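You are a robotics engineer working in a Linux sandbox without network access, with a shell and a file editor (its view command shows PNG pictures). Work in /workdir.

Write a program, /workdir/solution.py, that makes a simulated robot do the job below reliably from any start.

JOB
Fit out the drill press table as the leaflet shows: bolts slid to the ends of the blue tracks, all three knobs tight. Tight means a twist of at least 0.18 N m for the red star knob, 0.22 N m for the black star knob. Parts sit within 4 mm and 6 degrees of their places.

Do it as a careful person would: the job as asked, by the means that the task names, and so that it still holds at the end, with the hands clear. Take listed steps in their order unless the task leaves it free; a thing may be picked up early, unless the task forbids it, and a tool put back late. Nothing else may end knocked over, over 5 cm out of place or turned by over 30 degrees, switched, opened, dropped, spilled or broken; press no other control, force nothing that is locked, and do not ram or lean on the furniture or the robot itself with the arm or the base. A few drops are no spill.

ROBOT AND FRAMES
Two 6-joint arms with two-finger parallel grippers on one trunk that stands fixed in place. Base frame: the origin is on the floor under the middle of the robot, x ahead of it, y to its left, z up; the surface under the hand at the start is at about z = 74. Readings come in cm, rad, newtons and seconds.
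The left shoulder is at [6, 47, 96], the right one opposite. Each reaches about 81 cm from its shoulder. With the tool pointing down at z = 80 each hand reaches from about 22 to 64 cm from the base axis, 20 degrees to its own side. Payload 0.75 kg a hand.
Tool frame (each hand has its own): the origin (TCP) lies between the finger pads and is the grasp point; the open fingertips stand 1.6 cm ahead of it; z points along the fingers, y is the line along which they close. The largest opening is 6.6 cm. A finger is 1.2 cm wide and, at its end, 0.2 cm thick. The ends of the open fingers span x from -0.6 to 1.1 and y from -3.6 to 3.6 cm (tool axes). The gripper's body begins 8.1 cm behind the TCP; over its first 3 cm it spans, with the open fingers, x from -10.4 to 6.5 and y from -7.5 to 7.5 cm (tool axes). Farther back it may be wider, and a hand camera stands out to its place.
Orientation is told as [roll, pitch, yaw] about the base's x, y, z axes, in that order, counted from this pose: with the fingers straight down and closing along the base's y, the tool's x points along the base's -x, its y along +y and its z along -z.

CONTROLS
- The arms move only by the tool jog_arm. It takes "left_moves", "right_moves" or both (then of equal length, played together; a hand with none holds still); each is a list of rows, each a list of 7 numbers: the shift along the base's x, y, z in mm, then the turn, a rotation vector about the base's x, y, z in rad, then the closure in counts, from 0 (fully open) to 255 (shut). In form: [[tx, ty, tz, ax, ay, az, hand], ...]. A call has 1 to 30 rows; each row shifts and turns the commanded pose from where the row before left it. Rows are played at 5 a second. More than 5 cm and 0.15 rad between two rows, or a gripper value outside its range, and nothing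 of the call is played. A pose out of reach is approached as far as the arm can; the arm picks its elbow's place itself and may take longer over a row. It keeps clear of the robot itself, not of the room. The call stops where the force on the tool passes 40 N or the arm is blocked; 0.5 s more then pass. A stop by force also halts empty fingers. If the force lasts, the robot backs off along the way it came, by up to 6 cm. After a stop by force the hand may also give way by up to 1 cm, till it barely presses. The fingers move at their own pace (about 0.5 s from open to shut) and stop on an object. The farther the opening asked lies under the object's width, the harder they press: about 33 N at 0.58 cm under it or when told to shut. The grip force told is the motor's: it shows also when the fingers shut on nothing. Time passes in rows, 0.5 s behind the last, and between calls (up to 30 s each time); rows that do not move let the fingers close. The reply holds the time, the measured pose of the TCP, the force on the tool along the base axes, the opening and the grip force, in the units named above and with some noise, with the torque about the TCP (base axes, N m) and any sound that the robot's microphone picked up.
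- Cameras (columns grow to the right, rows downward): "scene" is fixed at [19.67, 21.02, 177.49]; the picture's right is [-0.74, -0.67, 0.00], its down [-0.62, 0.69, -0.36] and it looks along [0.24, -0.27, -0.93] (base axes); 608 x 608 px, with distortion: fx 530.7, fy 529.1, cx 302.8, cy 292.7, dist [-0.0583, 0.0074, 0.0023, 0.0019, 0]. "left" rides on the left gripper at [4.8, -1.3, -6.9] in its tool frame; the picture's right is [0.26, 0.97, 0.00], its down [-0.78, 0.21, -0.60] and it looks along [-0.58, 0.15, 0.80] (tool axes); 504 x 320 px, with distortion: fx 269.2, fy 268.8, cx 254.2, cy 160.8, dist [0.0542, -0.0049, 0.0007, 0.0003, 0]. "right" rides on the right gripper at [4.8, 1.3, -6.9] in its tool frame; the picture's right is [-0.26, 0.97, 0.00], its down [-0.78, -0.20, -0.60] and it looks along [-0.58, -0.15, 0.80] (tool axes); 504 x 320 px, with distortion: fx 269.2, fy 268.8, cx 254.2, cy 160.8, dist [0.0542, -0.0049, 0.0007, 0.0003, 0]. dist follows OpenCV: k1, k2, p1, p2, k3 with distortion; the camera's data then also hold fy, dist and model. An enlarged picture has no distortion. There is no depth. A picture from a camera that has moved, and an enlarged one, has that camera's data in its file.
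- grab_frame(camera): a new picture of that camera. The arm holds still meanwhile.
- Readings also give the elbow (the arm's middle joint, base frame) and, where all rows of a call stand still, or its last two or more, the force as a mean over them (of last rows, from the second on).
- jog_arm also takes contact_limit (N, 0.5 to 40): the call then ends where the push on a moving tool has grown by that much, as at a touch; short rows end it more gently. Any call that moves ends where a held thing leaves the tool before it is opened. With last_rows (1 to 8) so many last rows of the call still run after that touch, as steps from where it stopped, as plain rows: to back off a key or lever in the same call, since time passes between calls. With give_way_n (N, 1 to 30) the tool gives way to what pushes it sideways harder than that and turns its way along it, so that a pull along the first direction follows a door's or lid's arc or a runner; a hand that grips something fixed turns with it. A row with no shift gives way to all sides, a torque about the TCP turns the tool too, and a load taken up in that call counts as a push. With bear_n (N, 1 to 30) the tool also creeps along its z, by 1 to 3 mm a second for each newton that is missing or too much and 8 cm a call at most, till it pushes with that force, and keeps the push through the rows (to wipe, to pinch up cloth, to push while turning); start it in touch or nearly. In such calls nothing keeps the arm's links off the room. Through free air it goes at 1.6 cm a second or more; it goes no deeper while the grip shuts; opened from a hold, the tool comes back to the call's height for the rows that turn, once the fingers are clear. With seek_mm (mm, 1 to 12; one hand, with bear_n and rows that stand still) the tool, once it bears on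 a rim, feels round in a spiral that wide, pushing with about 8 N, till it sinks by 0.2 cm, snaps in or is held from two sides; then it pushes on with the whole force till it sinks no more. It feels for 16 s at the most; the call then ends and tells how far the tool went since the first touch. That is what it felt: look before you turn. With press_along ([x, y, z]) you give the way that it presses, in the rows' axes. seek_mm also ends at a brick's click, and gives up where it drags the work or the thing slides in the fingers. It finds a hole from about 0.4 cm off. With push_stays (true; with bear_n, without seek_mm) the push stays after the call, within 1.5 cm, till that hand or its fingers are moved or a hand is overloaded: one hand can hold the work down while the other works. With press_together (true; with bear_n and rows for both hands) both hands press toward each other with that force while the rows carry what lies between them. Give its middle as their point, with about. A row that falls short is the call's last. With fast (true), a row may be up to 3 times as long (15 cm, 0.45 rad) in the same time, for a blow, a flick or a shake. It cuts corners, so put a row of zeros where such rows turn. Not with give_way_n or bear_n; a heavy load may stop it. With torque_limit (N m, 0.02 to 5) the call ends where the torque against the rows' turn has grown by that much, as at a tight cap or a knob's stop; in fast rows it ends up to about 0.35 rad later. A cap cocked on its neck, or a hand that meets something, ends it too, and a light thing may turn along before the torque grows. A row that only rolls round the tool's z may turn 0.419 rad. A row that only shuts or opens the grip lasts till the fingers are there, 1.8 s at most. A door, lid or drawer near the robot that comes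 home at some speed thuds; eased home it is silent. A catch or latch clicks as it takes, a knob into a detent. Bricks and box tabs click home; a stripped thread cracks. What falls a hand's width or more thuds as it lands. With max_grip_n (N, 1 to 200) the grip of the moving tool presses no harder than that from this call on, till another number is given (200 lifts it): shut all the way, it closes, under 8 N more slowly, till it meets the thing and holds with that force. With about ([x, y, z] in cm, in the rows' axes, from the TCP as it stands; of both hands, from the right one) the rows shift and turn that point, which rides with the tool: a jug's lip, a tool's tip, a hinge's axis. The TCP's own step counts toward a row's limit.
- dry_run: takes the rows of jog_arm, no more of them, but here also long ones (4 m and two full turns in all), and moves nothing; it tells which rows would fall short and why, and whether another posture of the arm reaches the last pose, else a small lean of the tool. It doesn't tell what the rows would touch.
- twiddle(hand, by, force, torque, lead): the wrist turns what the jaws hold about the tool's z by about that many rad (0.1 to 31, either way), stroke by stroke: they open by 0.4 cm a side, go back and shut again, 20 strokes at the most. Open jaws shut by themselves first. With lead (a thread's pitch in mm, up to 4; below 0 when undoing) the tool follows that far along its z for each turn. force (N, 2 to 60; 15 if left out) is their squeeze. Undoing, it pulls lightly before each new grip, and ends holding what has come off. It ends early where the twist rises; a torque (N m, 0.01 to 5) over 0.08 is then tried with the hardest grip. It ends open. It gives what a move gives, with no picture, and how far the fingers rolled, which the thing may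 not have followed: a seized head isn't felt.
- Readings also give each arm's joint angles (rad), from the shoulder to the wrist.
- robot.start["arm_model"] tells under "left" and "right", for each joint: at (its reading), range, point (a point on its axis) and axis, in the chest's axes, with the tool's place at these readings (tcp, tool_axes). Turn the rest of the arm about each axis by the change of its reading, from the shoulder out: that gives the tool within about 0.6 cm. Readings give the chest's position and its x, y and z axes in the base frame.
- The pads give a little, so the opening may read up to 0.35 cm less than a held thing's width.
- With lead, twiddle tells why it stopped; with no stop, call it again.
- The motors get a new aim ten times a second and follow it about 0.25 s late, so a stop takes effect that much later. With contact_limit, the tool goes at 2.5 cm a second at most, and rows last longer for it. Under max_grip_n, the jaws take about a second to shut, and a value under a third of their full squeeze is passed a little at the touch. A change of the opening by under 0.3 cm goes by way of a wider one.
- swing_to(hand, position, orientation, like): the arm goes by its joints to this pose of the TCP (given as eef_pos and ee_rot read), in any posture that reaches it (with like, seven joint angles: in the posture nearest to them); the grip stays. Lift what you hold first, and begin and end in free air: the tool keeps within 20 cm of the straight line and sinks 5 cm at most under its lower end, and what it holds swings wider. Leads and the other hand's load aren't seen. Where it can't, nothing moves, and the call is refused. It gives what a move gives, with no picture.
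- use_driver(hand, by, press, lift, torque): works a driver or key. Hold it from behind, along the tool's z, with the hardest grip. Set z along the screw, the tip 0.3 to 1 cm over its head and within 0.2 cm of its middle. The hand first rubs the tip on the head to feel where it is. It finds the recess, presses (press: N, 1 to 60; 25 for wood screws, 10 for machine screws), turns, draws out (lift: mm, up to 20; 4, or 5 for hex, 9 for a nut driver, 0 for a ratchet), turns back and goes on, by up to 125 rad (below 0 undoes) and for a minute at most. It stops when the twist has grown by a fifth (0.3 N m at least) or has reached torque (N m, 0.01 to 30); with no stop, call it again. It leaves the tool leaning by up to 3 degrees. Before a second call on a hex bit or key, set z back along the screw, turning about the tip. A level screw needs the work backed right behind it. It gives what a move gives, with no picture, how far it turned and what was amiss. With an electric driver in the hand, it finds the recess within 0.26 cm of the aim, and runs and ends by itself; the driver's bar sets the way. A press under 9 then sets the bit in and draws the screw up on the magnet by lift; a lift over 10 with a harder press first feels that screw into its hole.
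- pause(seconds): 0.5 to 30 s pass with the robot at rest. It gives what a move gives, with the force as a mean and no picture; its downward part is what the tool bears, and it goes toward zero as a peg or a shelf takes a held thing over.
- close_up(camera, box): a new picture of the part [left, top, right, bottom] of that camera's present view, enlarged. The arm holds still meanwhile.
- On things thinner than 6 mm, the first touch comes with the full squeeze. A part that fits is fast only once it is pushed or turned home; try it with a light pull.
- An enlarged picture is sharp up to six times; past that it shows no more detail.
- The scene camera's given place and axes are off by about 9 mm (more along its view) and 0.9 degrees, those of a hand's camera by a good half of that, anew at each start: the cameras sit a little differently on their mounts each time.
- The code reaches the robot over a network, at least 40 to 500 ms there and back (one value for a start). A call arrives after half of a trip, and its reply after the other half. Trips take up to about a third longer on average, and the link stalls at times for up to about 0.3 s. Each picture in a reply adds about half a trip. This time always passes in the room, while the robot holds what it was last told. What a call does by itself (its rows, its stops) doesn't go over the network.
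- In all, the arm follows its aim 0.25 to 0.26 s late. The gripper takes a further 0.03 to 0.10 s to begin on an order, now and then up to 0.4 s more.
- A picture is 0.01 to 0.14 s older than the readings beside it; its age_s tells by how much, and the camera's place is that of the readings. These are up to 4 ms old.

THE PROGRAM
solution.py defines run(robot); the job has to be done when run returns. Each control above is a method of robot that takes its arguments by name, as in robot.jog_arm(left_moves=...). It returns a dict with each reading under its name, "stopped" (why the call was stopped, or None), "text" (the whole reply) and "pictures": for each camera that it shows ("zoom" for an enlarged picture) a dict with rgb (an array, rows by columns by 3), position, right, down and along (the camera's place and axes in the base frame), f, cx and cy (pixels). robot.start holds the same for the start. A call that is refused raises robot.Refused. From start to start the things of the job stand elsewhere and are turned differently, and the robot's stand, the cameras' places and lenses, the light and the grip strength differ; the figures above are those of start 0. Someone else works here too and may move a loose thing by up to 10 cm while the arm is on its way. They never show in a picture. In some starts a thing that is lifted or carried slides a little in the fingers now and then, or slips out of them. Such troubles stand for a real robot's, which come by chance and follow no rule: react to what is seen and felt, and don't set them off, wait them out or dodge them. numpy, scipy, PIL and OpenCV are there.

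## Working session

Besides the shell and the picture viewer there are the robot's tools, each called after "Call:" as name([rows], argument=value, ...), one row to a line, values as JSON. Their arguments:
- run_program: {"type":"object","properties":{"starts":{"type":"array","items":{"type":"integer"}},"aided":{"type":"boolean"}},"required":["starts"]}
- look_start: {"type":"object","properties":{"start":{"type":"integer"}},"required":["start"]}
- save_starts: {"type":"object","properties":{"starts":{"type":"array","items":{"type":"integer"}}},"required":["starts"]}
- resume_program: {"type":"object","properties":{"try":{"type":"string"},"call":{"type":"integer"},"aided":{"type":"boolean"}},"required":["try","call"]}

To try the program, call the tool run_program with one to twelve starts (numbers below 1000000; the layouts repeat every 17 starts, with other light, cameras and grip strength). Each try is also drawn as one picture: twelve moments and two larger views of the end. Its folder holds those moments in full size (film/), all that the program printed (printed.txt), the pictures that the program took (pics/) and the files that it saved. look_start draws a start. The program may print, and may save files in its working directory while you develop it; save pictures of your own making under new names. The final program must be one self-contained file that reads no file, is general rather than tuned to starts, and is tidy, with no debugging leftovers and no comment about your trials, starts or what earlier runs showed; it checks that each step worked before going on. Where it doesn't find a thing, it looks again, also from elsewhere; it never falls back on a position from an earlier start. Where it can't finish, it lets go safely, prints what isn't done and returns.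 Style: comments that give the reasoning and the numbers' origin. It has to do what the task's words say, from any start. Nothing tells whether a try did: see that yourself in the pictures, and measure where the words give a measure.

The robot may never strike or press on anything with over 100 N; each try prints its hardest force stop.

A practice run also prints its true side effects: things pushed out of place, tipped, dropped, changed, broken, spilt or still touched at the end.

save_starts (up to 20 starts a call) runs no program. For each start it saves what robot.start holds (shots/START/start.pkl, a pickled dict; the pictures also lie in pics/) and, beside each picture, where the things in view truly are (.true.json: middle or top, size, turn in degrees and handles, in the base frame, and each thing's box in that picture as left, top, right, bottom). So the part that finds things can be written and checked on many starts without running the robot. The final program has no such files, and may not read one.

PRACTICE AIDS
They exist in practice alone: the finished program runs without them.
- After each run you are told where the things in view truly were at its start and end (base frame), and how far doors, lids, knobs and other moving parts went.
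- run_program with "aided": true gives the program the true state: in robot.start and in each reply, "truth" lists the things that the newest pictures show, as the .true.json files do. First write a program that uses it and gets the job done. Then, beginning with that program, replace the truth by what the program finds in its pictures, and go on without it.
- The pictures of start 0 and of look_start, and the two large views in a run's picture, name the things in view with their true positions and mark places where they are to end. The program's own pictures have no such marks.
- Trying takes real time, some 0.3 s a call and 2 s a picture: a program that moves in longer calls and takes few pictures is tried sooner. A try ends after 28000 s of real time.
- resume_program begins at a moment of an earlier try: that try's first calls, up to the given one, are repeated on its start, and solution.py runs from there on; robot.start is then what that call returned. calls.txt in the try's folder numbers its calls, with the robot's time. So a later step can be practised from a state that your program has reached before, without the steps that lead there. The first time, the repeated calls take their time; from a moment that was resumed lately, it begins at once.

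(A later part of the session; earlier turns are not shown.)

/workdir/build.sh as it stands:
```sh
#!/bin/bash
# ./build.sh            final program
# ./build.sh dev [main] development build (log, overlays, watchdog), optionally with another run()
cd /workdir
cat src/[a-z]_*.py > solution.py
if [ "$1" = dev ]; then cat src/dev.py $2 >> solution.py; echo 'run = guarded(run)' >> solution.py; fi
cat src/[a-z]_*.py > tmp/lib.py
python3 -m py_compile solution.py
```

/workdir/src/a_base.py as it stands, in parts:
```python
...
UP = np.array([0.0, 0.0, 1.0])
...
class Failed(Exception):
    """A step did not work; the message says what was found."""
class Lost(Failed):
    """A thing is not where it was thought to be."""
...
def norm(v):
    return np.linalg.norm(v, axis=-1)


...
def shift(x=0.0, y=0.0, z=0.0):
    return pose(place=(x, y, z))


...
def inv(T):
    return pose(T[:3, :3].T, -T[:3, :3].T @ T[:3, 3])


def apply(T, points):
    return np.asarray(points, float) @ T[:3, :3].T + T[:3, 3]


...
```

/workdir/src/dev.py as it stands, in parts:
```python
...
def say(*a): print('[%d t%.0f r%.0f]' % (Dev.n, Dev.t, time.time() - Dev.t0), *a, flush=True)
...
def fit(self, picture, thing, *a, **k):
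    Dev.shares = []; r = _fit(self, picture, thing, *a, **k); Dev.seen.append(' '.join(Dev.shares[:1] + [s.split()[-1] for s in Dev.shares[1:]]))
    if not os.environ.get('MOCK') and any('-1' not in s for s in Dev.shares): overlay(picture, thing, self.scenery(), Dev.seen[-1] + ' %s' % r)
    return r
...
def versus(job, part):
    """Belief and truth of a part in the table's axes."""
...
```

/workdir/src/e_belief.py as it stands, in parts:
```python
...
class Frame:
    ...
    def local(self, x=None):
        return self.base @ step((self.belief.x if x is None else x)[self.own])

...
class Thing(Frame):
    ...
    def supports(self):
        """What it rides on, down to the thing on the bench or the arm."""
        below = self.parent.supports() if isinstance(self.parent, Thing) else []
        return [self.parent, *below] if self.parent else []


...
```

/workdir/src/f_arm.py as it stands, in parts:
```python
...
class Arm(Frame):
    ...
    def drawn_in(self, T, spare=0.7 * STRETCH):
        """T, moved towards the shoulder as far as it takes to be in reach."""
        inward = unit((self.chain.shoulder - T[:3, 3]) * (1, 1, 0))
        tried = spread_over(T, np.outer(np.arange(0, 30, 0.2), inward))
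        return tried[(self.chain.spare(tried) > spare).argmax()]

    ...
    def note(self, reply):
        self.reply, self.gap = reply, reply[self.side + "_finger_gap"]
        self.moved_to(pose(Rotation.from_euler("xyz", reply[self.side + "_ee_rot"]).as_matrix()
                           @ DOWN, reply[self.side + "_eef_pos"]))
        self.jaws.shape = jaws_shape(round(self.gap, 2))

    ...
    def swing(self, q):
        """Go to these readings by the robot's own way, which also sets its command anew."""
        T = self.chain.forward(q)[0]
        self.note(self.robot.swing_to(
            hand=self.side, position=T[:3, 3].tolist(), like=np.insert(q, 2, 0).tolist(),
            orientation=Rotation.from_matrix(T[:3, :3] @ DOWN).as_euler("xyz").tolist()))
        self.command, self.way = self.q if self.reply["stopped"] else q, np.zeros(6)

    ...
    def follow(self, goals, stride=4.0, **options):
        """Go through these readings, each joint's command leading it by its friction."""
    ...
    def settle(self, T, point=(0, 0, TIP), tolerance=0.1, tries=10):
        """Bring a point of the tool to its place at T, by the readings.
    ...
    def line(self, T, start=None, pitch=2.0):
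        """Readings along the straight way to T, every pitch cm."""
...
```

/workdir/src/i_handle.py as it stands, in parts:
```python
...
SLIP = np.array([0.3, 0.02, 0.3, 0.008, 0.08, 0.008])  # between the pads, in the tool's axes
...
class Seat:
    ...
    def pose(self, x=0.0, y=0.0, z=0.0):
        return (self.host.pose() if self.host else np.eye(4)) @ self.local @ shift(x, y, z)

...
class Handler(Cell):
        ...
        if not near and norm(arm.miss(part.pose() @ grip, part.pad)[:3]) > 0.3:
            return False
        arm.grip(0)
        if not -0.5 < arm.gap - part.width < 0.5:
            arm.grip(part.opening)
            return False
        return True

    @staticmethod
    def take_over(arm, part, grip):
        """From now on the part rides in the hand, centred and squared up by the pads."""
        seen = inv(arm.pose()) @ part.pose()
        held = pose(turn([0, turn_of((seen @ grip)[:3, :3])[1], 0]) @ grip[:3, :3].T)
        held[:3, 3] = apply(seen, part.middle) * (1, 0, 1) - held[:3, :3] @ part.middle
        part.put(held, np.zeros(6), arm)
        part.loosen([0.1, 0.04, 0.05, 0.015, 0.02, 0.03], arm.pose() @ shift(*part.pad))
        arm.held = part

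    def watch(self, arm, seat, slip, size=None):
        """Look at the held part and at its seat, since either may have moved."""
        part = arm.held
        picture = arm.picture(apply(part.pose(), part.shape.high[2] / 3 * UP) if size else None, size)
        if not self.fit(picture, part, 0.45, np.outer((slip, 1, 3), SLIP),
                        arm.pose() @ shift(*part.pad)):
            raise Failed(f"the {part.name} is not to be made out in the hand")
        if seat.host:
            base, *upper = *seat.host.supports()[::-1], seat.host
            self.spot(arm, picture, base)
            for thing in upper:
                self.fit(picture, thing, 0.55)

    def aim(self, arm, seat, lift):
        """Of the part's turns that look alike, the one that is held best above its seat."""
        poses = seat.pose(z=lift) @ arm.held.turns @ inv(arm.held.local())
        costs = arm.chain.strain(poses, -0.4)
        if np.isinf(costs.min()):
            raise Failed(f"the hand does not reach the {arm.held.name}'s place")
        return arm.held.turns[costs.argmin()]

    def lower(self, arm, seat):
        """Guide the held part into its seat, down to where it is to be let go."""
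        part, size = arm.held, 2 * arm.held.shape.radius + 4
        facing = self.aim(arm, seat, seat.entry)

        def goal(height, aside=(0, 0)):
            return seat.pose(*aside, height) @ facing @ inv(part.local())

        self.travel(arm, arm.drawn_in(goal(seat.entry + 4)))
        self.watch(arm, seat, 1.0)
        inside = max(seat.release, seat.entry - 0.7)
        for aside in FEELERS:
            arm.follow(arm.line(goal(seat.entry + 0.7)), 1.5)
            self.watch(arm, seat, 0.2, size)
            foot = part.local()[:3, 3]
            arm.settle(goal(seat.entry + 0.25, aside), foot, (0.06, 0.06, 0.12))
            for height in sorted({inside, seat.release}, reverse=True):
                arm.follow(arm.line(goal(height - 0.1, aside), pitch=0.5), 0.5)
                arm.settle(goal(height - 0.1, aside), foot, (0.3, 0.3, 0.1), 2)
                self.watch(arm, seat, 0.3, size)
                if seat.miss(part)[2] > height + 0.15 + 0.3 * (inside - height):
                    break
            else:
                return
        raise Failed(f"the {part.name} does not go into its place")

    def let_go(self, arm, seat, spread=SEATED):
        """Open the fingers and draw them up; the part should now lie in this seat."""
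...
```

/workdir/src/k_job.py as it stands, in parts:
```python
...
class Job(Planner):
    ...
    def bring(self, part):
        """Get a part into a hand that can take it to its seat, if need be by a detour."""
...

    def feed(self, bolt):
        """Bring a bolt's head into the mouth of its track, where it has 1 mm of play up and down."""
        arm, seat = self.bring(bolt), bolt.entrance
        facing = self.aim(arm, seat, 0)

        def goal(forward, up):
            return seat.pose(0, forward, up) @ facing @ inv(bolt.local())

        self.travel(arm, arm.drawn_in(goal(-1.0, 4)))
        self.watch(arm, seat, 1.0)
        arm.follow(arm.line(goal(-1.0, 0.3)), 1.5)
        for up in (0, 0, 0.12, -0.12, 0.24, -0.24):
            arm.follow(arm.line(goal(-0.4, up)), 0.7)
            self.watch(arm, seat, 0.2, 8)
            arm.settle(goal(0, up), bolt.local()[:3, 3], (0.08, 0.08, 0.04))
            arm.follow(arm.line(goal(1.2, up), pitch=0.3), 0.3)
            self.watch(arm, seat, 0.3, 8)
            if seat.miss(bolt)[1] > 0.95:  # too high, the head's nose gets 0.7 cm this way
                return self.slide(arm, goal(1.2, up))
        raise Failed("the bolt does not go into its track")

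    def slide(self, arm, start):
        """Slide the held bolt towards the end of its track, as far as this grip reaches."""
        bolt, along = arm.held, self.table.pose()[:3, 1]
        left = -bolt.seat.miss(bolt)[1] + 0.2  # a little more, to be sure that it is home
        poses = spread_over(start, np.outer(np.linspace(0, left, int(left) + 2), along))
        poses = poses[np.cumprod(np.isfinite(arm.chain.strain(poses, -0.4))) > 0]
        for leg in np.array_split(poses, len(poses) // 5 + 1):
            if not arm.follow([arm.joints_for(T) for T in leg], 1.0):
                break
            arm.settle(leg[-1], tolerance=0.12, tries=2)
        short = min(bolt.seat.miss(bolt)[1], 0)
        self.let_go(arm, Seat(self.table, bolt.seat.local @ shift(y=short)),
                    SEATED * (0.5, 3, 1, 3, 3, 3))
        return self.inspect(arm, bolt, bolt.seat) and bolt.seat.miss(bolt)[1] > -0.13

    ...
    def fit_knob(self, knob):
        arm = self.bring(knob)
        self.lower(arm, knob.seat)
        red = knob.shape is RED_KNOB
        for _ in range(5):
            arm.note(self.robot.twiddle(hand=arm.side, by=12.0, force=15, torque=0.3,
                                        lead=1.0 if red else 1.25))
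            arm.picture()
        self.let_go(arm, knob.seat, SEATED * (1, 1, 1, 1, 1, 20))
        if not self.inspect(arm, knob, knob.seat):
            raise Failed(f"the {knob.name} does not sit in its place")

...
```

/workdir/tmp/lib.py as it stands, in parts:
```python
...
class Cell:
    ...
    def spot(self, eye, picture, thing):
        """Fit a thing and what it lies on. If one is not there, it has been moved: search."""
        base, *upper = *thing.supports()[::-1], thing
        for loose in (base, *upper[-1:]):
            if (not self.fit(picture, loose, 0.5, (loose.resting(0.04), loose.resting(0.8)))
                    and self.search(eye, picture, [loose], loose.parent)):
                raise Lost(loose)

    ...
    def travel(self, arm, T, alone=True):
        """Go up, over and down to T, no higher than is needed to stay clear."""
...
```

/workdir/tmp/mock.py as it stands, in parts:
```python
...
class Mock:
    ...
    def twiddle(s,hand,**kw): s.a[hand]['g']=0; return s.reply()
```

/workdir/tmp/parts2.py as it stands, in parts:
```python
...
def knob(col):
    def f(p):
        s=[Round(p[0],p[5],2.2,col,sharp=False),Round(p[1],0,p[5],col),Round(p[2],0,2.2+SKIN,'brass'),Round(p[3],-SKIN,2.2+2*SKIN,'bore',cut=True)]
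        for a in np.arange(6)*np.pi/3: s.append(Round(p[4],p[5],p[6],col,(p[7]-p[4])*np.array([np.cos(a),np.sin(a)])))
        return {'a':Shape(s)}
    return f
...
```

```bash
cd /workdir; cat > tmp/ed.py <<'E'
def sub(f,a,b):
    s=open('/workdir/src/'+f).read(); assert a in s,(f,a[:70]); open('/workdir/src/'+f,'w').write(s.replace(a,b,1))
def between(f,a,b,new):
    s=open('/workdir/src/'+f).read(); i=s.index(a); j=s.index(b,i+1) if b else len(s); open('/workdir/src/'+f,'w').write(s[:i]+new+s[j:])
E
PYTHONPATH=tmp python3 - <<'E'
from ed import *
between('i_handle.py','    @staticmethod\n    def close_look',None,'''    @staticmethod
    def close_look(arm, part):
        """Back off till the part shows just above the fingertips, and take a close-up of it."""
        middle = apply(part.pose(), part.shape.high[2] / 2 * UP)
        x, _, z = apply(inv(arm.pose()), middle)
        far = max(z + 1.5, part.shape.radius + 4)
        arm.follow(arm.line(arm.drawn_in(arm.pose() @ shift(x + 0.36 * far - 2.3, 0, z - far))))
        return arm.picture(middle, 2 * part.shape.radius + 6)

    def inspect(self, arm, part, seat):
        """Whether a part lies in its seat, with room to spare on the task's 4 mm and 6 degrees."""
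        picture = self.close_look(arm, part)
        self.spot(arm, picture, part.supports()[-1])
        if not self.fit(picture, part, 0.55, np.outer((0, 1), [0.4, 0.4, 0.4, 0.1, 0.1, 0.1])):
            raise Lost(part)
        miss = seat.miss(part)
        return norm(miss[:3]) < 0.27 and norm(miss[3:]) < 0.07
''')
sub('i_handle.py','''    def watch(self, arm, seat, slip, size=None):''','''    def watch(self, arm, seat, size=None):''')
sub('i_handle.py','np.outer((slip, 1, 3), SLIP)','np.outer((0.04, 1, 3), SLIP)')
sub('i_handle.py','self.watch(arm, seat, 1.0)','self.watch(arm, seat)')
sub('i_handle.py','self.watch(arm, seat, 0.2, size)','self.watch(arm, seat, size)')
sub('i_handle.py','self.watch(arm, seat, 0.3, size)','self.watch(arm, seat, size)')
between('k_job.py','    def feed(self','    def slide(','''    def feed(self, bolt):
        """Bring a bolt's head into the mouth of its track.

        The head has only 1 mm of play up and down. But its nose fits 3.5 mm
        deep between the lips, so it comes in high, sinks there onto the
        channel's floor, and goes on from that height.
        """
        arm, seat = self.bring(bolt), bolt.entrance
        facing = self.aim(arm, seat, 0)

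        def goal(forward, up):
            return seat.pose(0, forward, up) @ facing @ inv(bolt.local())

        self.travel(arm, arm.drawn_in(goal(-0.7, 4)))
        self.watch(arm, seat)
        for up in (0.3, 0.3, 0.5, 0.15, 0.6):
            arm.follow(arm.line(goal(-0.7, up + 0.3)), 1.5)
            self.watch(arm, seat, 8)
            foot = bolt.local()[:3, 3]
            arm.settle(goal(0, up), foot, 0.12, 6)
            arm.settle(goal(0.35, up), foot, (0.12, 0.12, 0.15), 3)
            arm.settle(goal(0.8, up), foot, 0.25, 2)
            arm.settle(goal(0.9, up - 0.5), foot, (0.3, 0.3, 0.12), 3)
            arm.settle(goal(1.6, -0.05), foot, 0.25, 2)
            self.watch(arm, seat, 8)
            if seat.miss(bolt)[1] > 1.0:
                return self.slide(arm, goal(1.6, 0))
        raise Failed("the bolt does not go into its track")

''')
between('k_job.py','        for _ in range(5):\n            arm.note(self.robot.twiddle','        self.let_go(arm, knob.seat','''        for _ in range(6):
            arm.note(self.robot.twiddle(hand=arm.side, by=12.0, force=15, torque=0.3,
                                        lead=1.0 if red else 1.25))
            arm.picture()
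            say(arm.q, arm.gap, knob.seat.miss(knob)[:3], versus(self, knob))
        arm.held, arm.closure = None, 0
        arm.command = arm.q
        arm.follow(arm.line(shift(z=3) @ arm.pose()), 1.5)
        arm.swing(arm.q)
        arm.held = knob
''')
E
./build.sh dev; cd tmp/w; for n in 7 9 1 5 0 2; do echo $n; done | xargs -P2 -I{} sh -c 'timeout 300 python3 ../mockrun.py {} > m{}.txt 2>&1; echo {} $(grep -a "route" m{}.txt | head -1 | cut -c1-90) $(grep -ac set_aside m{}.txt) $(tail -3 m{}.txt | grep -a Failed) $(tail -1 m{}.txt)'
```

```text
9 [22 t37 r7] route [-4.5 -9. 0. ] [] cost 6.5 <> 1 [332 t476 r32] end; pictures 97 cpu 31
7 [23 t38 r10] route [-18. -1.5 0. ] ['red knob'] cost 8.6 <> 2 [377 t534 r53] end; pictures 106 cpu 51
1 [22 t36 r7] route [ -6. -12. 0.] [] cost 10.1 <> 0 [337 t483 r33] end; pictures 94 cpu 31
5 [22 t37 r7] route [-19.5 0. 0. ] ['red knob'] cost 8.3 <> 3 [374 t531 r48] end; pictures 109 cpu 44
0 [23 t37 r8] route [0. 0. 0.] [] cost 15.3 <> 3 [384 t573 r43] end; pictures 109 cpu 41
2 [22 t34 r9] route [-1.5 -4.5 0. ] [] cost 9.2 <> 2 [352 t506 r40] end; pictures 103 cpu 40
```

Call:
run_program(starts=[7,9,1,5,2], aided=true)

```text
start 7: the program ran to its end; ended at 361 s after 210 calls; force stops 1, the hardest at 40 N; side effects: none; picture: runs/010_start7/film.png
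truly, at the start (base frame, cm): drill press table middle [53.5, 0.0, 75.2], turned -91.0 degrees; square insert middle [56.0, 41.4, 74.7], turned 128.0 degrees; cherry fence middle [46.3, 20.2, 76.8], turned -170.0 degrees; stop block middle [63.9, 32.2, 75.9], turned 177.0 degrees; track bolt middle [54.0, -21.5, 77.2], turned -72.0 degrees; wide washer middle [57.1, -31.0, 76.3], turned -72.0 degrees; track bolt middle [55.5, -26.2, 77.2], turned -72.0 degrees; wide washer middle [58.6, -35.7, 76.3], turned -72.0 degrees; red star knob middle [40.5, -17.9, 75.1], turned -91.0 degrees; black star knob middle [42.1, -35.0, 75.1], turned -133.0 degrees; black star knob middle [30.6, -30.0, 75.1], turned 142.0 degrees; hardware board middle [56.3, -28.6, 75.1], turned -72.0 degrees
truly, at the end (base frame, cm): drill press table middle [35.8, -2.1, 75.2], turned -92.0 degrees; square insert middle [56.0, 41.4, 74.7], turned 128.0 degrees; cherry fence middle [46.3, 20.2, 76.8], turned -170.0 degrees; stop block middle [63.9, 32.2, 75.9], turned 177.0 degrees; track bolt middle [42.3, 7.2, 78.3], turned -92.0 degrees; wide washer middle [57.1, -31.0, 76.3], turned -72.0 degrees; track bolt middle [41.7, -14.1, 76.8], turned 178.0 degrees; wide washer middle [58.6, -35.8, 76.3], turned -72.0 degrees; red star knob middle [40.3, -21.6, 75.1], turned -91.0 degrees; black star knob middle [42.1, -35.0, 75.1], turned -133.0 degrees; black star knob middle [30.6, -30.0, 75.1], turned 142.0 degrees; hardware board middle [56.3, -28.6, 75.1], turned -72.0 degrees; fence leaflet middle [79.2, -8.4, 87.3], turned -89.0 degrees
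5, table 0.74 0.74>
   #100 jog_arm stops so far: 1, the hardest at 40 N | stopped in row 9 (right hand): the force on the tool passed its limit at 40 N (the readings are from after the stop); the commanded pose is now the measured one
[105 t217 r268] inspect True [-0.02  0.04 -0.01] bolt bel [-9.5   6.26  4.27] y-0 t0.5 | true-bel [-0.04 -0.27  0.03] y0 tilt 0 <table 0.83, bolt 0.90>
[122 t243 r290] grasp right bolt False gap 2.78 lean 0 miss [-0.13 -0.05 -0.38] <hardw 0.97, bolt 0.67 0.89, hardw 0.84, bolt 0.91>
[138 t263 r305] grasp right bolt False gap 2.78 lean 1 miss [-0.14 -0.08 -0.28] <hardw 0.93, bolt 0.83, hardw 0.91, bolt 0.87>
[155 t284 r321] grasp right bolt False gap 2.78 lean 0 miss [-0.1  -0.01 -0.33] <hardw 0.98, bolt 0.83, hardw 0.89, bolt 0.84>
[172 t306 r341] grasp right bolt True gap 0.59 lean 0 miss [-0.01 -0.07 -0.16] <hardw 0.97, bolt 0.73 0.71, hardw 0.86, bolt 1.00>
[174 t311 r348] watch miss [-0.4  -0.09  5.07] [ 2. -0. -1.] hand [ 0.09 -0.02  0.14] F [2. 4. 7.]  true-bel [0.19 0.07 0.05] y-0 tilt 2 <bolt 0.77, table 0.87>
[176 t314 r354] watch miss [-0.03 -0.39  1.53] [ 1. -0. -0.] hand [ 0.07 -0.02  0.18] F [1. 4. 6.]  true-bel [ 0.24  0.14 -0.01] y0 tilt 1 <bolt 0.82, table 0.74 0.74>
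[193 t335 r377] watch miss [-0.1   1.66  0.67] [ 0. -0. -0.] hand [ 0.08 -0.02  0.16] F [ 5. 10. 13.]  true-bel [0.19 0.14 0.06] y0 tilt 0 <bolt 0.90, table 0.86>
Traceback (most recent call last):
  File "solution.py", line 2000, in run
    try: main(Dev(robot))
         ~~~~^^^^^^^^^^^^
  File "solution.py", line 1865, in run
    Job(robot).do()
    ~~~~~~~~~~~~~^^
  File "solution.py", line 1858, in do
    (self.fit_bolt if part.entrance else
    ~~~~~~~~~~~~~~~~~~~~~~~~~~~~~~~~~~~~
  File "solution.py", line 1966, in g
    r = f(self, *a, **k)
  File "solution.py", line 1817, in fit_bolt
    home = self.feed(bolt)
  File "solution.py", line 1798, in feed
    return self.slide(arm, goal(1.6, 0))
           ~~~~~~~~~~^^^^^^^^^^^^^^^^^^^
  File "solution.py", line 1814, in slide
    return self.inspect(arm, bolt, bolt.seat) and bolt.seat.miss(bolt)[1] > -0.13
           ~~~~~~~~~~~~^^^^^^^^^^^^^^^^^^^^^^
  File "solution.py", line 1966, in g
    r = f(self, *a, **k)
  File "solution.py", line 1505, in inspect
    raise Lost(part)
solution.Lost: the bolt is not where it was

[210 t361 r402] end; pictures 43 cpu 90

start 9: the program ran to its end; ended at 392 s after 153 calls; force stops 0; side effects: none; picture: runs/010_start9/film.png
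truly, at the start (base frame, cm): drill press table middle [45.0, 3.9, 75.2], turned 58.0 degrees; square insert middle [32.8, 25.8, 74.7], turned 72.0 degrees; cherry fence middle [53.4, 27.5, 76.8], turned -5.0 degrees; stop block middle [55.0, 41.9, 75.9], turned 5.0 degrees; track bolt middle [55.9, -18.5, 77.2], turned -91.0 degrees; wide washer middle [55.6, -28.5, 76.3], turned -91.0 degrees; track bolt middle [55.8, -23.5, 77.2], turned -91.0 degrees; wide washer middle [55.5, -33.5, 76.3], turned -91.0 degrees; red star knob middle [39.0, -27.3, 75.1], turned -67.0 degrees; black star knob middle [45.9, -29.6, 75.1], turned -5.0 degrees; black star knob middle [44.3, -39.9, 75.1], turned 148.0 degrees; hardware board middle [55.7, -26.0, 75.1], turned -91.0 degrees
truly, at the end (base frame, cm): drill press table middle [37.4, -6.5, 75.2], turned 58.0 degrees; square insert middle [32.8, 25.8, 74.7], turned 72.0 degrees; cherry fence middle [53.4, 27.5, 76.8], turned -5.0 degrees; stop block middle [55.0, 41.9, 75.9], turned 5.0 degrees; track bolt middle [37.2, 4.9, 78.3], turned -122.0 degrees; wide washer middle [55.6, -28.5, 76.3], turned -91.0 degrees; track bolt middle [27.0, -11.2, 78.3], turned -122.0 degrees; wide washer middle [55.5, -33.5, 76.3], turned -91.0 degrees; red star knob middle [39.0, -27.3, 75.1], turned -67.0 degrees; black star knob middle [45.9, -29.6, 75.1], turned -5.0 degrees; black star knob middle [44.3, -39.9, 75.1], turned 148.0 degrees; hardware board middle [55.6, -26.0, 75.1], turned -91.0 degrees
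r299] watch miss [ 0.04 -0.67  0.45] [ 0. -0. -0.] hand [ 0.07  0.01 -0.13] F [-16. -13.   3.]  true-bel [-0.03 -0.08 -0.13] y-1 tilt 1 <bolt 0.93, table 0.68 0.70>
[84 t246 r318] watch miss [-0.05  1.65 -0.01] [ 0.  1. -1.] hand [ 0.07  0.01 -0.13] F [21. 21. -4.]  true-bel [ 0.01 -0.13 -0.07] y1 tilt 2 <bolt 0.98, table 0.76>
[97 t271 r341] inspect False [ 0.1  -0.26  0.01] bolt bel [9.57 5.98 4.29] y179 t0.7 | true-bel [-0.08 -0.02  0.01] y1 tilt 0 <table 0.76, bolt 0.96>
[109 t304 r364] grasp left bolt True gap 0.62 lean 0 miss [-0.04 -0.01  0.09] <table 0.94, bolt 0.85, table 0.88, bolt 0.88>
[116 t314 r374] inspect True [ 0.04 -0.12  0.  ] bolt bel [9.54 6.16 4.28] y-180 t0.9 | true-bel [0.02 0.06 0.02] y-0 tilt 0 <table 0.86, bolt 0.97>
[128 t346 r394] grasp right bolt True gap 0.62 lean 0 miss [-0.04 -0.08 -0.17] <hardw 0.84, bolt 0.60 0.67, hardw 0.81, bolt 0.83>
[130 t350 r400] watch miss [ 0.02 -0.63  3.78] [ 0.  1. -2.] hand [ 0.04 -0.03  0.15] F [2. 3. 5.]  true-bel [-0.05  0.04  0.15] y1 tilt 0 <bolt 0.79, table 0.89>
[132 t353 r405] watch miss [-0.07 -0.62  0.6 ] [-0. -0.  1.] hand [ 0.09 -0.01  0.05] F [3. 1. 5.]  true-bel [ 0.02 -0.05  0.03] y1 tilt 1 <bolt 0.82, table 0.69 0.69>
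[140 t364 r417] watch miss [ 0.08  1.5  -0.07] [-1. -0. -0.] hand [ 0.11 -0.01  0.  ] F [14. 10. -5.]  true-bel [ 0.01  0.03 -0.01] y1 tilt 1 <bolt 0.75 0.79 0.86, table 0.80>
[153 t391 r440] inspect True [-0.03 -0.02 -0.02] bolt bel [-9.54  6.23  4.26] y-179 t0.2 | true-bel [0.   0.03 0.04] y-1 tilt 0 <table 0.87, bolt 0.98>
Traceback (most recent call last):
  File "solution.py", line 2000, in run
    try: main(Dev(robot))
         ~~~~^^^^^^^^^^^^
  File "solution.py", line 1865, in run
    Job(robot).do()
    ~~~~~~~~~~~~~^^
  File "solution.py", line 1858, in do
    (self.fit_bolt if part.entrance else
    ~~~~~~~~~~~~~~~~~~~~~~~~~~~~~~~~~~~~
  File "solution.py", line 1966, in g
    r = f(self, *a, **k)
  File "solution.py", line 1830, in fit_plain
    arm = self.bring(part)
  File "solution.py", line 1768, in bring
    return self.fetch(part, targets, seating)[0]
           ~~~~~~~~~~^^^^^^^^^^^^^^^^^^^^^^^^
  File "solution.py", line 1390, in fetch
    raise Failed(f"no hand can take the {part.name} where it has to go")
solution.Failed: no hand can take the insert where it has to go

[153 t391 r441] end; pictures 37 cpu 130

start 1: the program ran to its end; ended at 771 s after 315 calls; force stops 0; side effects: none; picture: runs/010_start1/film.png
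truly, at the start (base frame, cm): drill press table middle [45.1, 10.4, 75.2], turned 169.0 degrees; square insert middle [53.1, 28.5, 74.7], turned 107.0 degrees; cherry fence middle [38.7, 37.9, 76.8], turned -86.0 degrees; stop block middle [54.7, 37.3, 75.9], turned 148.0 degrees; track bolt middle [48.4, -19.2, 77.2], turned -88.0 degrees; wide washer middle [48.8, -29.2, 76.3], turned -88.0 degrees; track bolt middle [48.6, -24.2, 77.2], turned -88.0 degrees; wide washer middle [48.9, -34.2, 76.3], turned -88.0 degrees; red star knob middle [61.7, -34.3, 75.1], turned 94.0 degrees; black star knob middle [29.5, -15.7, 75.1], turned -152.0 degrees; black star knob middle [37.6, -17.5, 75.1], turned -134.0 degrees; hardware board middle [48.7, -26.7, 75.1], turned -88.0 degrees
truly, at the end (base frame, cm): drill press table middle [36.3, -0.1, 75.2], turned 170.0 degrees; square insert middle [36.4, 1.1, 75.7], turned -10.0 degrees; cherry fence middle [35.3, -6.2, 79.2], turned 171.0 degrees; track bolt middle [25.9, -4.6, 78.3], turned -10.0 degrees; wide washer middle [25.9, -4.7, 80.1], turned -47.0 degrees; wide washer middle [44.7, -7.7, 80.1], turned -43.0 degrees; red star knob middle [61.7, -34.3, 75.1], turned 94.0 degrees; black star knob middle [29.5, -15.7, 75.1], turned -152.0 degrees; black star knob middle [44.6, -7.7, 81.9], turned 22.0 degrees; hardware board middle [48.7, -26.6, 75.1], turned -88.0 degrees; fence leaflet middle [77.8, 0.0, 87.3], turned -90.0 degrees
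00>
   #297 twiddle fingers rolled: 2.67 | strokes: 5 | stopped: the arm has no room for the strokes
[298 t588 r605] [0.77 0.86 0.97 0.05 1.36 3.04] 3.9 [-0.02  0.07  1.21] black knob bel [-9.55  6.09  8.58] y0 t4.1 | true-bel [ 0.01  0.13 -0.58] y28 tilt 1
   #299 twiddle fingers rolled: 0.244 | strokes: 3 | stopped: the arm has no room for the strokes
[300 t615 r630] [0.77 0.86 0.98 0.06 1.35 3.04] 3.91 [-0.15  0.04  1.02] black knob bel [-9.42  6.12  8.38] y0 t4.4 | true-bel [-0.    0.02 -0.48] y17 tilt 0
   #301 twiddle fingers rolled: 0.209 | strokes: 3 | stopped: the arm has no room for the strokes
[302 t643 r657] [0.77 0.86 0.97 0.07 1.36 2.56] 3.91 [-0.06  0.08  1.27] black knob bel [-9.52  6.08  8.63] y27 t4.5 | true-bel [ 0.09  0.06 -0.73] y-19 tilt 0
   #303 twiddle fingers rolled: 0.593 | strokes: 3 | stopped: the arm has no room for the strokes
[304 t696 r695] [0.76 0.89 0.97 0.08 1.32 2.56] 3.54 [-0.04  0.31 -0.76] black knob bel [-9.56  5.86  6.6 ] y26 t5.0 | true-bel [0.02 0.37 1.3 ] y12 tilt 1
   #305 twiddle fingers rolled: 0.244 | strokes: 3 | stopped: the arm has no room for the strokes
[306 t723 r734] [0.76 0.88 0.98 0.08 1.32 2.86] 3.66 [-0.08  0.22 -0.56] black knob bel [-9.52  5.95  6.81] y10 t5.2 | true-bel [-0.08  0.06  1.09] y22 tilt 1
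   #307 twiddle stopped: the force on the tool changed by as much as was asked; the commanded pose is now the measured one | fingers rolled: 0.017 | strokes: 1
[308 t762 r764] [0.75 0.9  0.96 0.08 1.33 3.06] 6.61 [ 0.35  0.32 -0.65] black knob bel [-9.96  5.89  6.71] y-3 t5.5 | true-bel [0.46 0.14 1.19] y-25 tilt 0
[315 t771 r776] inspect False [-0.12  0.1   0.15] black knob bel [-9.36  6.11  7.57] y-28 t0.5 | true-bel [-0.12 -0.04  0.33] y-0 tilt 0 <table 0.73 0.77, black 0.82>
Traceback (most recent call last):
  File "solution.py", line 2000, in run
    try: main(Dev(robot))
         ~~~~^^^^^^^^^^^^
  File "solution.py", line 1865, in run
    Job(robot).do()
    ~~~~~~~~~~~~~^^
  File "solution.py", line 1858, in do
    (self.fit_bolt if part.entrance else
    ~~~~~~~~~~~~~~~~~~~~~~~~~~~~~~~~~~~~
  File "solution.py", line 1966, in g
    r = f(self, *a, **k)
  File "solution.py", line 1852, in fit_knob
    raise Failed(f"the {knob.name} does not sit in its place")
solution.Failed: the black knob does not sit in its place

[315 t771 r776] end; pictures 73 cpu 120

start 5: the program ran to its end; ended at 415 s after 198 calls; force stops 0; side effects: none; picture: runs/010_start5/film.png
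truly, at the start (base frame, cm): drill press table middle [55.0, -4.1, 75.2], turned -94.0 degrees; square insert middle [50.4, 34.4, 74.7], turned -140.0 degrees; cherry fence middle [41.4, 18.0, 76.8], turned -8.0 degrees; stop block middle [60.4, 21.7, 75.9], turned -163.0 degrees; track bolt middle [46.6, -23.3, 77.2], turned -90.0 degrees; wide washer middle [46.7, -33.3, 76.3], turned -90.0 degrees; track bolt middle [46.7, -28.3, 77.2], turned -90.0 degrees; wide washer middle [46.7, -38.3, 76.3], turned -90.0 degrees; red star knob middle [36.0, -9.6, 75.1], turned -38.0 degrees; black star knob middle [38.1, -40.7, 75.1], turned 111.0 degrees; black star knob middle [44.9, -44.6, 75.1], turned 6.0 degrees; hardware board middle [46.7, -30.8, 75.1], turned -90.0 degrees
truly, at the end (base frame, cm): drill press table middle [34.5, -2.8, 75.2], turned -93.0 degrees; square insert middle [33.3, -2.8, 75.7], turned 177.0 degrees; cherry fence middle [40.6, -3.0, 79.2], turned 86.0 degrees; stop block middle [60.4, 21.7, 75.9], turned -163.0 degrees; track bolt middle [41.3, 6.4, 78.3], turned -95.0 degrees; wide washer middle [46.7, -33.3, 76.3], turned -90.0 degrees; track bolt middle [39.9, -12.6, 78.3], turned -95.0 degrees; wide washer middle [46.7, -38.3, 76.3], turned -90.0 degrees; red star knob middle [37.3, -22.8, 75.1], turned -94.0 degrees; black star knob middle [38.1, -40.7, 75.1], turned 111.0 degrees; black star knob middle [44.9, -44.6, 75.1], turned 6.0 degrees; fence leaflet middle [78.8, -3.9, 87.3], turned -91.0 degrees; oak tool handle middle [49.5, -90.6, 80.5], turned -90.0 degrees; hardware board middle [46.7, -30.8, 75.1], turned -90.0 degrees; maple tool handle middle [49.5, -96.2, 80.5], turned -90.0 degrees
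p left insert True gap 5.51 lean 0 miss [-0.08  0.11 -0.02] <inser 0.99, inser 0.99>
[162 t335 r378] watch miss [ 0.27 -0.05  5.22] [0. 0. 0.] hand [ 0.1   0.01 -0.06] F [ 4. -7.  6.]  true-bel [-0.07 -0.03  0.08] y-0 tilt 0 <inser 0.96, table 0.75>
[164 t338 r382] watch miss [0.2  0.   2.23] [ 0. -0.  0.] hand [ 0.1   0.01 -0.06] F [ 3. -7.  6.]  true-bel [-0.1   0.01  0.07] y-0 tilt 0 <inser 0.98, table 0.82>
[168 t342 r388] watch miss [ 0.04 -0.05  0.76] [ 0. -0.  0.] hand [ 0.11  0.01 -0.06] F [-6. 10.  6.]  true-bel [-0.14  0.04  0.14] y-0 tilt 0 <inser 0.88, table 0.61 0.64>
[173 t352 r397] inspect True [ 0.   -0.   -0.01] insert bel [ 0.   -1.2   1.69] y90 t0.1 | true-bel [-0.01 -0.    0.01] y-0 tilt 0 <table 0.62 0.64, inser 0.77>
[181 t370 r411] grasp left fence True gap 3.97 lean 17 miss [-0.11  0.06 -0.09] <fence 0.61 0.66, fence 0.53 0.59>
[183 t376 r421] watch miss [-0.07 -0.16  8.11] [-1.  1. -1.] hand [-0.12  0.    0.1 ] F [-22.  29.  -6.]  true-bel [-0.52 -0.04 -0.01] y-179 tilt 1 <fence 0.50 0.54 0.48, table 0.60 0.62>
[185 t382 r430] watch miss [-0.13 -0.21  4.67] [-1.  1.  0.] hand [-0.09  0.    0.09] F [ 5. -6.  4.]  true-bel [-0.38  0.03  0.03] y180 tilt 1 <fence 0.64 0.67 0.66, table 0.64 0.68>
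[189 t391 r442] watch miss [0.32 0.01 3.79] [ 1.  5. -0.] hand [-0.54 -0.01  0.3 ] F [  7. -10.   8.]  true-bel [-0.86  0.09  0.12] y-180 tilt 5 <fence 0.22 0.65 0.69, table 0.67 0.68>
[193 t401 r456] watch miss [ 1.07 -0.19 -0.14] [-0.  0. -1.] hand [-0.53 -0.01  0.24] F [ 18. -28.  -6.]  true-bel [-1.32  0.03  0.14] y-179 tilt 0 <fence 0.73 0.74 0.77, table 0.61 0.80>
[198 t414 r467] inspect False [-0.4  -0.04  0.03] fence bel [-0.41  6.14  5.23] y-1 t1.4 | true-bel [ 0.29 -0.03 -0.03] y180 tilt 0 <table 0.80, fence 0.51 0.64>
Traceback (most recent call last):
  File "solution.py", line 2000, in run
    try: main(Dev(robot))
         ~~~~^^^^^^^^^^^^
  File "solution.py", line 1865, in run
    Job(robot).do()
    ~~~~~~~~~~~~~^^
  File "solution.py", line 1858, in do
    (self.fit_bolt if part.entrance else
    ~~~~~~~~~~~~~~~~~~~~~~~~~~~~~~~~~~~~
  File "solution.py", line 1966, in g
    r = f(self, *a, **k)
  File "solution.py", line 1834, in fit_plain
    raise Failed(f"the {part.name} does not sit in its place")
solution.Failed: the fence does not sit in its place

[198 t414 r467] end; pictures 50 cpu 119

start 2: the program ran to its end; ended at 181 s after 91 calls; force stops 0; side effects: dt bolt0 is still touched; dt bolt0 does not stay where it was left; picture: runs/010_start2/film.png
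truly, at the start (base frame, cm): drill press table middle [49.2, 22.6, 75.2], turned 100.0 degrees; square insert middle [60.9, 50.2, 74.7], turned 161.0 degrees; cherry fence middle [40.9, 59.8, 76.8], turned -109.0 degrees; stop block middle [30.0, 32.7, 75.9], turned 53.0 degrees; track bolt middle [42.4, -3.6, 77.2], turned -110.0 degrees; wide washer middle [39.0, -13.0, 76.3], turned -110.0 degrees; track bolt middle [40.7, -8.3, 77.2], turned -110.0 degrees; wide washer middle [37.3, -17.7, 76.3], turned -110.0 degrees; red star knob middle [26.6, -28.7, 75.1], turned -161.0 degrees; black star knob middle [33.3, 6.1, 75.1], turned -82.0 degrees; black star knob middle [53.9, -6.4, 75.1], turned 71.0 degrees; hardware board middle [39.8, -10.7, 75.1], turned -110.0 degrees
truly, at the end (base frame, cm): drill press table middle [48.1, 18.4, 75.2], turned 100.0 degrees; square insert middle [60.9, 50.2, 74.7], turned 161.0 degrees; cherry fence middle [40.9, 59.8, 76.8], turned -109.0 degrees; stop block middle [30.0, 32.7, 75.9], turned 53.0 degrees; track bolt middle [57.9, 29.7, 82.5], turned -80.0 degrees; wide washer middle [39.0, -13.0, 76.3], turned -110.0 degrees; track bolt middle [40.7, -8.3, 77.2], turned -110.0 degrees; wide washer middle [37.3, -17.7, 76.3], turned -110.0 degrees; red star knob middle [26.6, -28.7, 75.1], turned -161.0 degrees; black star knob middle [33.3, 6.1, 75.1], turned -82.0 degrees; black star knob middle [53.9, -6.4, 75.1], turned 71.0 degrees; fence leaflet middle [76.5, 7.3, 87.3], turned -90.0 degrees; oak tool handle middle [44.5, -70.6, 80.5], turned -90.0 degrees; maple tool handle middle [44.5, -76.2, 80.5], turned -90.0 degrees; ebony tool handle middle [44.5, -81.8, 80.5], turned -90.0 degrees; drying board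 middle [44.5, -79.0, 74.8], turned -90.0 degrees
[7 t11 r9] calibrate True [-0.   -0.08  0.12] <finge 0.96, finge 1.00>
[12 t17 r16] calibrate True [ 0.59 -0.16 -0.13] <finge 0.98, finge 1.00>
[55 t102 r178] survey tab 0.5/0 har 0.6/0 fen 0.5/0 ins 0.4/0 sto 0.3/0 bla 0.5/-0 bla 0.7/0 red 0.5/-1 leaf True off [ -1  -2 -11  21 -11 -20] [-12  -4  -2  26 -18 -20] <inser -1.00, stop  -1.00, black -1.00, black -1.00, red k -1.00>
[55 t102 r185] route [-1.5 -4.5  0. ] [] cost 9.4 <>
[68 t138 r210] grasp left table True gap 5.45 lean 0 miss [-0.07  0.11  0.02] <table 0.58 0.56, table 0.66 0.69>
[74 t149 r219] pull tab 0.3/0 har 0.6/0 fen 0.5/0 ins 0.4/0 sto 0.3/0 bla 0.5/-0 bla 0.7/0 red 0.5/-1 leaf True off [ -2  -4 -10  21 -11 -21] [-12  -4  -2  26 -19 -20] <table 0.86>
[74 t149 r231] route [0. 0. 0.] [] cost 8.4 <>
[89 t177 r250] grasp left bolt True gap 0.64 lean 18 miss [-0.03 -0.01 -0.13] <hardw 0.88, bolt 0.94, hardw 0.89, bolt 0.98>
Traceback (most recent call last):
  File "solution.py", line 2000, in run
    try: main(Dev(robot))
         ~~~~^^^^^^^^^^^^
  File "solution.py", line 1865, in run
    Job(robot).do()
    ~~~~~~~~~~~~~^^
  File "solution.py", line 1858, in do
    (self.fit_bolt if part.entrance else
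    ~~~~~~~~~~~~~~~~~~~~~~~~~~~~~~~~~~~~
  File "solution.py", line 1966, in g
    r = f(self, *a, **k)
  File "solution.py", line 1817, in fit_bolt
    home = self.feed(bolt)
  File "solution.py", line 1786, in feed
    self.watch(arm, seat)
    ~~~~~~~~~~^^^^^^^^^^^
  File "solution.py", line 1966, in g
    r = f(self, *a, **k)
  File "solution.py", line 1442, in watch
    self.spot(arm, picture, base)
    ~~~~~~~~~^^^^^^^^^^^^^^^^^^^^
  File "solution.py", line 1235, in spot
    raise Lost(loose)
solution.Lost: the table is not where it was

[91 t181 r278] end; pictures 45 cpu 101
```

```bash
cd /workdir; cut -c1-215 runs/010_start1/printed.txt | grep -av '^  File\|^    \|calibrate' | head -52
```

```text
[29 t71 r101] survey tab 0.3/0 har 0.3/0 fen 0.3/0 ins 0.4/-0 sto 0.4/-0 bla 0.3/-1 bla 0.2/-0 red 0.4/-0 leaf True off [  5   8  -6 -14  -8  -2] [  9  -4  -3 -32 -12  24] <inser -1.00, stop  -1.00, black 1.00, blac
[29 t71 r116] route [ -9.  -10.5   0. ] [] cost 7.3 <>
[38 t101 r138] grasp left table True gap 5.44 lean 0 miss [0.03 0.01 0.08] <table 0.65 0.71, table 0.84>
[46 t115 r150] pull tab 0.2/0 har 0.3/0 fen 0.2/0 ins 0.4/-0 sto 0.3/-0 bla 0.3/-0 bla 0.2/-0 red 0.4/-0 leaf True off [  3   5  -6 -11  -6  -5] [ 11  -4  -2 -33 -12  25] <table 0.79>
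[46 t115 r154] route [0. 0. 0.] [] cost 5.8 <>
[58 t146 r175] grasp right bolt True gap 0.60 lean 18 miss [ 0.01  0.01 -0.  ] <hardw 0.85, bolt 0.90, hardw 0.76, bolt 0.94>
[60 t151 r182] watch miss [ 0.08 -0.77  3.79] [-0. -1. -1.] hand [ 0.11  0.   -0.13] F [2. 3. 5.]  true-bel [ 0.2  -0.04 -0.07] y-0 tilt 1 <bolt 0.87, table 0.79>
[62 t154 r186] watch miss [ 0.46 -0.68  0.21] [0. 0. 1.] hand [ 0.12  0.01 -0.16] F [2. 3. 3.]  true-bel [0.07 0.03 0.01] y-1 tilt 1 <bolt 0.94, table 0.55 0.56>
[73 t166 r198] watch miss [0.08 1.54 0.07] [-1.  0. -0.] hand [ 0.1   0.01 -0.14] F [12. 29. -5.]  true-bel [-0.03 -0.09 -0.05] y0 tilt 0 <bolt 0.87, table 0.90>
[84 t186 r214] inspect True [ 0.07 -0.13  0.  ] bolt bel [9.56 6.11 4.28] y180 t0.3 | true-bel [-0.05 -0.03  0.02] y0 tilt 0 <table 0.95, bolt 1.00>
[102 t224 r245] grasp left bolt True gap 0.62 lean 1 miss [ 0.03  0.08 -0.11] <table 0.83, bolt 0.94, table 0.69 0.69, bolt 0.88>
[110 t234 r256] inspect True [-0.07  0.03  0.02] bolt bel [9.47 6.24 4.3 ] y179 t1.1 | true-bel [ 0.04 -0.   -0.  ] y1 tilt 0 <table 0.72 0.72, bolt 0.86>
[122 t263 r277] grasp right bolt True gap 0.60 lean 36 miss [0.02 0.04 0.  ] <hardw 0.88, bolt 0.97, hardw 0.91, bolt 0.93>
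[124 t269 r283] watch miss [ 0.37 -0.67  3.55] [ 1. -1. -3.] hand [-0.04 -0.03  0.07] F [5. 6. 5.]  true-bel [ 0.05  0.06 -0.02] y-5 tilt 1 <bolt 0.89, table 1.00>
[126 t271 r288] watch miss [ 0.13 -0.63  0.37] [-0. -0. -1.] hand [-0.02 -0.02  0.03] F [4. 7. 5.]  true-bel [ 0.03  0.04 -0.04] y-5 tilt 0 <bolt 0.93, table 0.60 0.60>
[139 t286 r303] watch miss [-0.04  1.58 -0.03] [-0.  0. -0.] hand [-0.01 -0.02  0.01] F [20. 26. -7.]  true-bel [ 0.02  0.05 -0.04] y-7 tilt 0 <bolt 0.97, table 0.76>
[146 t299 r315] inspect False [-0.05 -8.07 -0.02] bolt bel [-9.56 -1.84  4.26] y-179 t0.2 | true-bel [0.03 0.02 0.04] y-5 tilt 0 <table 0.79, bolt 0.99>
[156 t315 r329] grasp right bolt True gap 0.60 lean 18 miss [ 0.02  0.   -0.03] <table 0.99, bolt 0.88, table 0.80, bolt 0.98>
[166 t329 r343] inspect True [ 0.01 -0.08 -0.01] bolt bel [-9.51  6.16  4.27] y177 t0.3 | true-bel [-0.01  0.11  0.03] y-1 tilt 0 <table 0.83, bolt 0.91>
[175 t350 r360] grasp left insert True gap 5.45 lean 0 miss [-0.01 -0.02  0.13] <inser 1.00, inser 0.95>
[178 t358 r370] watch miss [0.17 0.12 5.23] [-0. -1.  0.] hand [ 0.02  0.02 -0.15] F [ 4. -6.  6.]  true-bel [ 0.03 -0.01  0.07] y-0 tilt 1 <inser 0.94, table 0.66 0.67>
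[180 t362 r377] watch miss [-0.06 -0.01  1.98] [ 0. -0. -0.] hand [ 0.02  0.02 -0.15] F [ 4. -6.  5.]  true-bel [-0.03 -0.02  0.02] y0 tilt 1 <inser 0.88, table 0.64 0.68>
[186 t371 r386] watch miss [-0.07  0.07  0.84] [ 1. -0.  0.] hand [ 0.04  0.01 -0.15] F [-3.  2.  7.]  true-bel [0.06 0.02 0.06] y-0 tilt 1 <inser 0.92, table 0.61 0.64>
[191 t379 r395] inspect True [ 0.07 -0.07  0.02] insert bel [ 0.07 -1.27  1.72] y91 t0.2 | true-bel [ 0.05  0.07 -0.02] y-1 tilt 0 <table 0.65 0.66, inser 0.64 0.64>
[200 t399 r410] grasp left fence True gap 3.95 lean 18 miss [ 0.02 -0.01  0.08] <fence 0.75 0.75, fence 0.73 0.74>
[203 t406 r418] watch miss [ 0.33 -0.21  7.82] [ 0. -1.  0.] hand [ 0.    0.03 -0.07] F [-13.  31.  -4.]  true-bel [ 0.04  0.13 -0.02] y-0 tilt 1 <fence 0.80, table 0.84>
[205 t408 r422] watch miss [ 0.27 -0.15  4.59] [-0. -1. -0.] hand [ 0.    0.03 -0.07] F [ 4. -7.  4.]  true-bel [0.   0.02 0.01] y0 tilt 1 <fence 0.79, table 1.00>
[213 t417 r432] watch miss [-0.1  -0.01  3.58] [-0. -0. -0.] hand [ 0.    0.03 -0.07] F [ 15. -32.  -7.]  true-bel [0.1  0.06 0.02] y0 tilt 1 <fence 0.78, table 1.00>
[217 t423 r438] watch miss [-0.04 -0.01 -0.04] [-0.  0.  0.] hand [ 0.    0.03 -0.07] F [-2.  5.  9.]  true-bel [0.12 0.08 0.04] y-0 tilt 1 <fence 0.76, table 0.82>
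[222 t431 r444] inspect True [ 0.11  0.04 -0.02] fence bel [0.12 6.27 5.18] y-0 t0.2 | true-bel [-0.02  0.04  0.02] y0 tilt 0 <table 0.98, fence 0.96>
[232 t455 r459] grasp right washer True gap 2.13 lean 0 miss [-0.12  0.01  0.06] <hardw 0.94, washe 1.00, hardw 0.85, washe 0.84>
[234 t459 r466] watch miss [-0.05  0.13  5.08] [ 0. -0.  1.] hand [-0.05 -0.02 -0.09] F [ -6. -12.  -0.]  true-bel [0.05 0.09 0.08] y6 tilt 3 <washe 0.75, table 0.92, bolt -1.00>
[236 t462 r470] watch miss [0.03 0.1  1.76] [ 0. -1.  0.] hand [-0.05 -0.01 -0.09] F [1. 5. 5.]  true-bel [0.07 0.08 0.09] y7 tilt 2 <washe 0.72 0.68 0.67, table 0.79, bolt -1.00>
[248 t477 r485] watch miss [-0.03 -0.02  0.41] [-1.  1.  1.] hand [-0.05 -0.01 -0.1 ] F [1. 3. 5.]  true-bel [0.07 0.09 0.03] y6 tilt 2 <washe 0.55 0.55 0.57, table 0.77, bolt 1.00>
[253 t487 r496] inspect True [-0.05  0.02 -0.03] washer bel [9.58 6.18 6.13] y135 t1.4 | true-bel [-0.01  0.06 -0.03] y6 tilt 0 <table 0.81, washe 0.86>
[260 t500 r506] grasp right washer True gap 2.27 lean 0 miss [-0.05  0.03  0.03] <hardw 0.87, washe 1.00, hardw 0.86, washe 0.78>
[262 t505 r512] watch miss [ 0.15 -0.    4.68] [-0. -1.  1.] hand [-0.   -0.02 -0.09] F [-18. -19.  -2.]  true-bel [0.06 0.06 0.1 ] y-1 tilt 1 <washe 0.75, table 0.87, bolt -1.00>
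[264 t507 r517] watch miss [ 0.05 -0.09  1.46] [-0.  0.  0.] hand [ 0.   -0.01 -0.11] F [2. 2. 4.]  true-bel [0.08 0.05 0.09] y-0 tilt 1 <washe 0.73 0.74 0.74, table 1.00, bolt 1.00>
[276 t522 r531] watch miss [-0.05  0.01  0.46] [-0.  0.  0.] hand [ 0.01 -0.01 -0.14] F [4. 3. 6.]  true-bel [ 0.1  -0.03 -0.01] y-1 tilt 0 <washe 0.58 0.57 0.57, table 1.00, bolt 1.00>
[281 t531 r540] inspect True [-0.06  0.   -0.02] washer bel [-9.43  6.18  6.12] y147 t0.1 | true-bel [ 0.11 -0.01 -0.02] y0 tilt 0 <table 0.92, washe 0.81>
[288 t542 r548] grasp right black knob True gap 3.55 lean 0 miss [-0.13  0.1   0.01] <black 1.00, black 0.94>
[290 t545 r554] watch miss [-0.14 -0.14  4.46] [ 1. -1.  2.] hand [ 0.05 -0.01 -0.06] F [-18. -19.  -2.]  true-bel [0.18 0.06 0.07] y-1 tilt 0 <black 0.68 0.76 0.75, table 0.92, bolt -1.00>
[292 t550 r559] watch miss [-0.03 -0.1   1.25] [-1. -0. -0.] hand [ 0.06 -0.01 -0.08] F [-6. -6.  2.]  true-bel [ 0.12 -0.01  0.08] y0 tilt 2 <black 0.78, table 0.87, bolt -1.00>
[296 t554 r566] watch miss [0.14 0.07 0.5 ] [ 0. -0.  0.] hand [ 0.06 -0.01 -0.09] F [4. 4. 5.]  true-bel [0.09 0.09 0.13] y0 tilt 1 <black 0.82, table 0.86, bolt -1.00>
   #297 twiddle fingers rolled: 2.67 | strokes: 5 | stopped: the arm has no room for the strokes
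[298 t588 r605] [0.77 0.86 0.97 0.05 1.36 3.04] 3.9 [-0.02  0.07  1.21] black knob bel [-9.55  6.09  8.58] y0 t4.1 | true-bel [ 0.01  0.13 -0.58] y28 tilt 1
   #299 twiddle fingers rolled: 0.244 | strokes: 3 | stopped: the arm has no room for the strokes
[300 t615 r630] [0.77 0.86 0.98 0.06 1.35 3.04] 3.91 [-0.15  0.04  1.02] black knob bel [-9.42  6.12  8.38] y0 t4.4 | true-bel [-0.    0.02 -0.48] y17 tilt 0
   #301 twiddle fingers rolled: 0.209 | strokes: 3 | stopped: the arm has no room for the strokes
[302 t643 r657] [0.77 0.86 0.97 0.07 1.36 2.56] 3.91 [-0.06  0.08  1.27] black knob bel [-9.52  6.08  8.63] y27 t4.5 | true-bel [ 0.09  0.06 -0.73] y-19 tilt 0
   #303 twiddle fingers rolled: 0.593 | strokes: 3 | stopped: the arm has no room for the strokes
[304 t696 r695] [0.76 0.89 0.97 0.08 1.32 2.56] 3.54 [-0.04  0.31 -0.76] black knob bel [-9.56  5.86  6.6 ] y26 t5.0 | true-bel [0.02 0.37 1.3 ] y12 tilt 1
```

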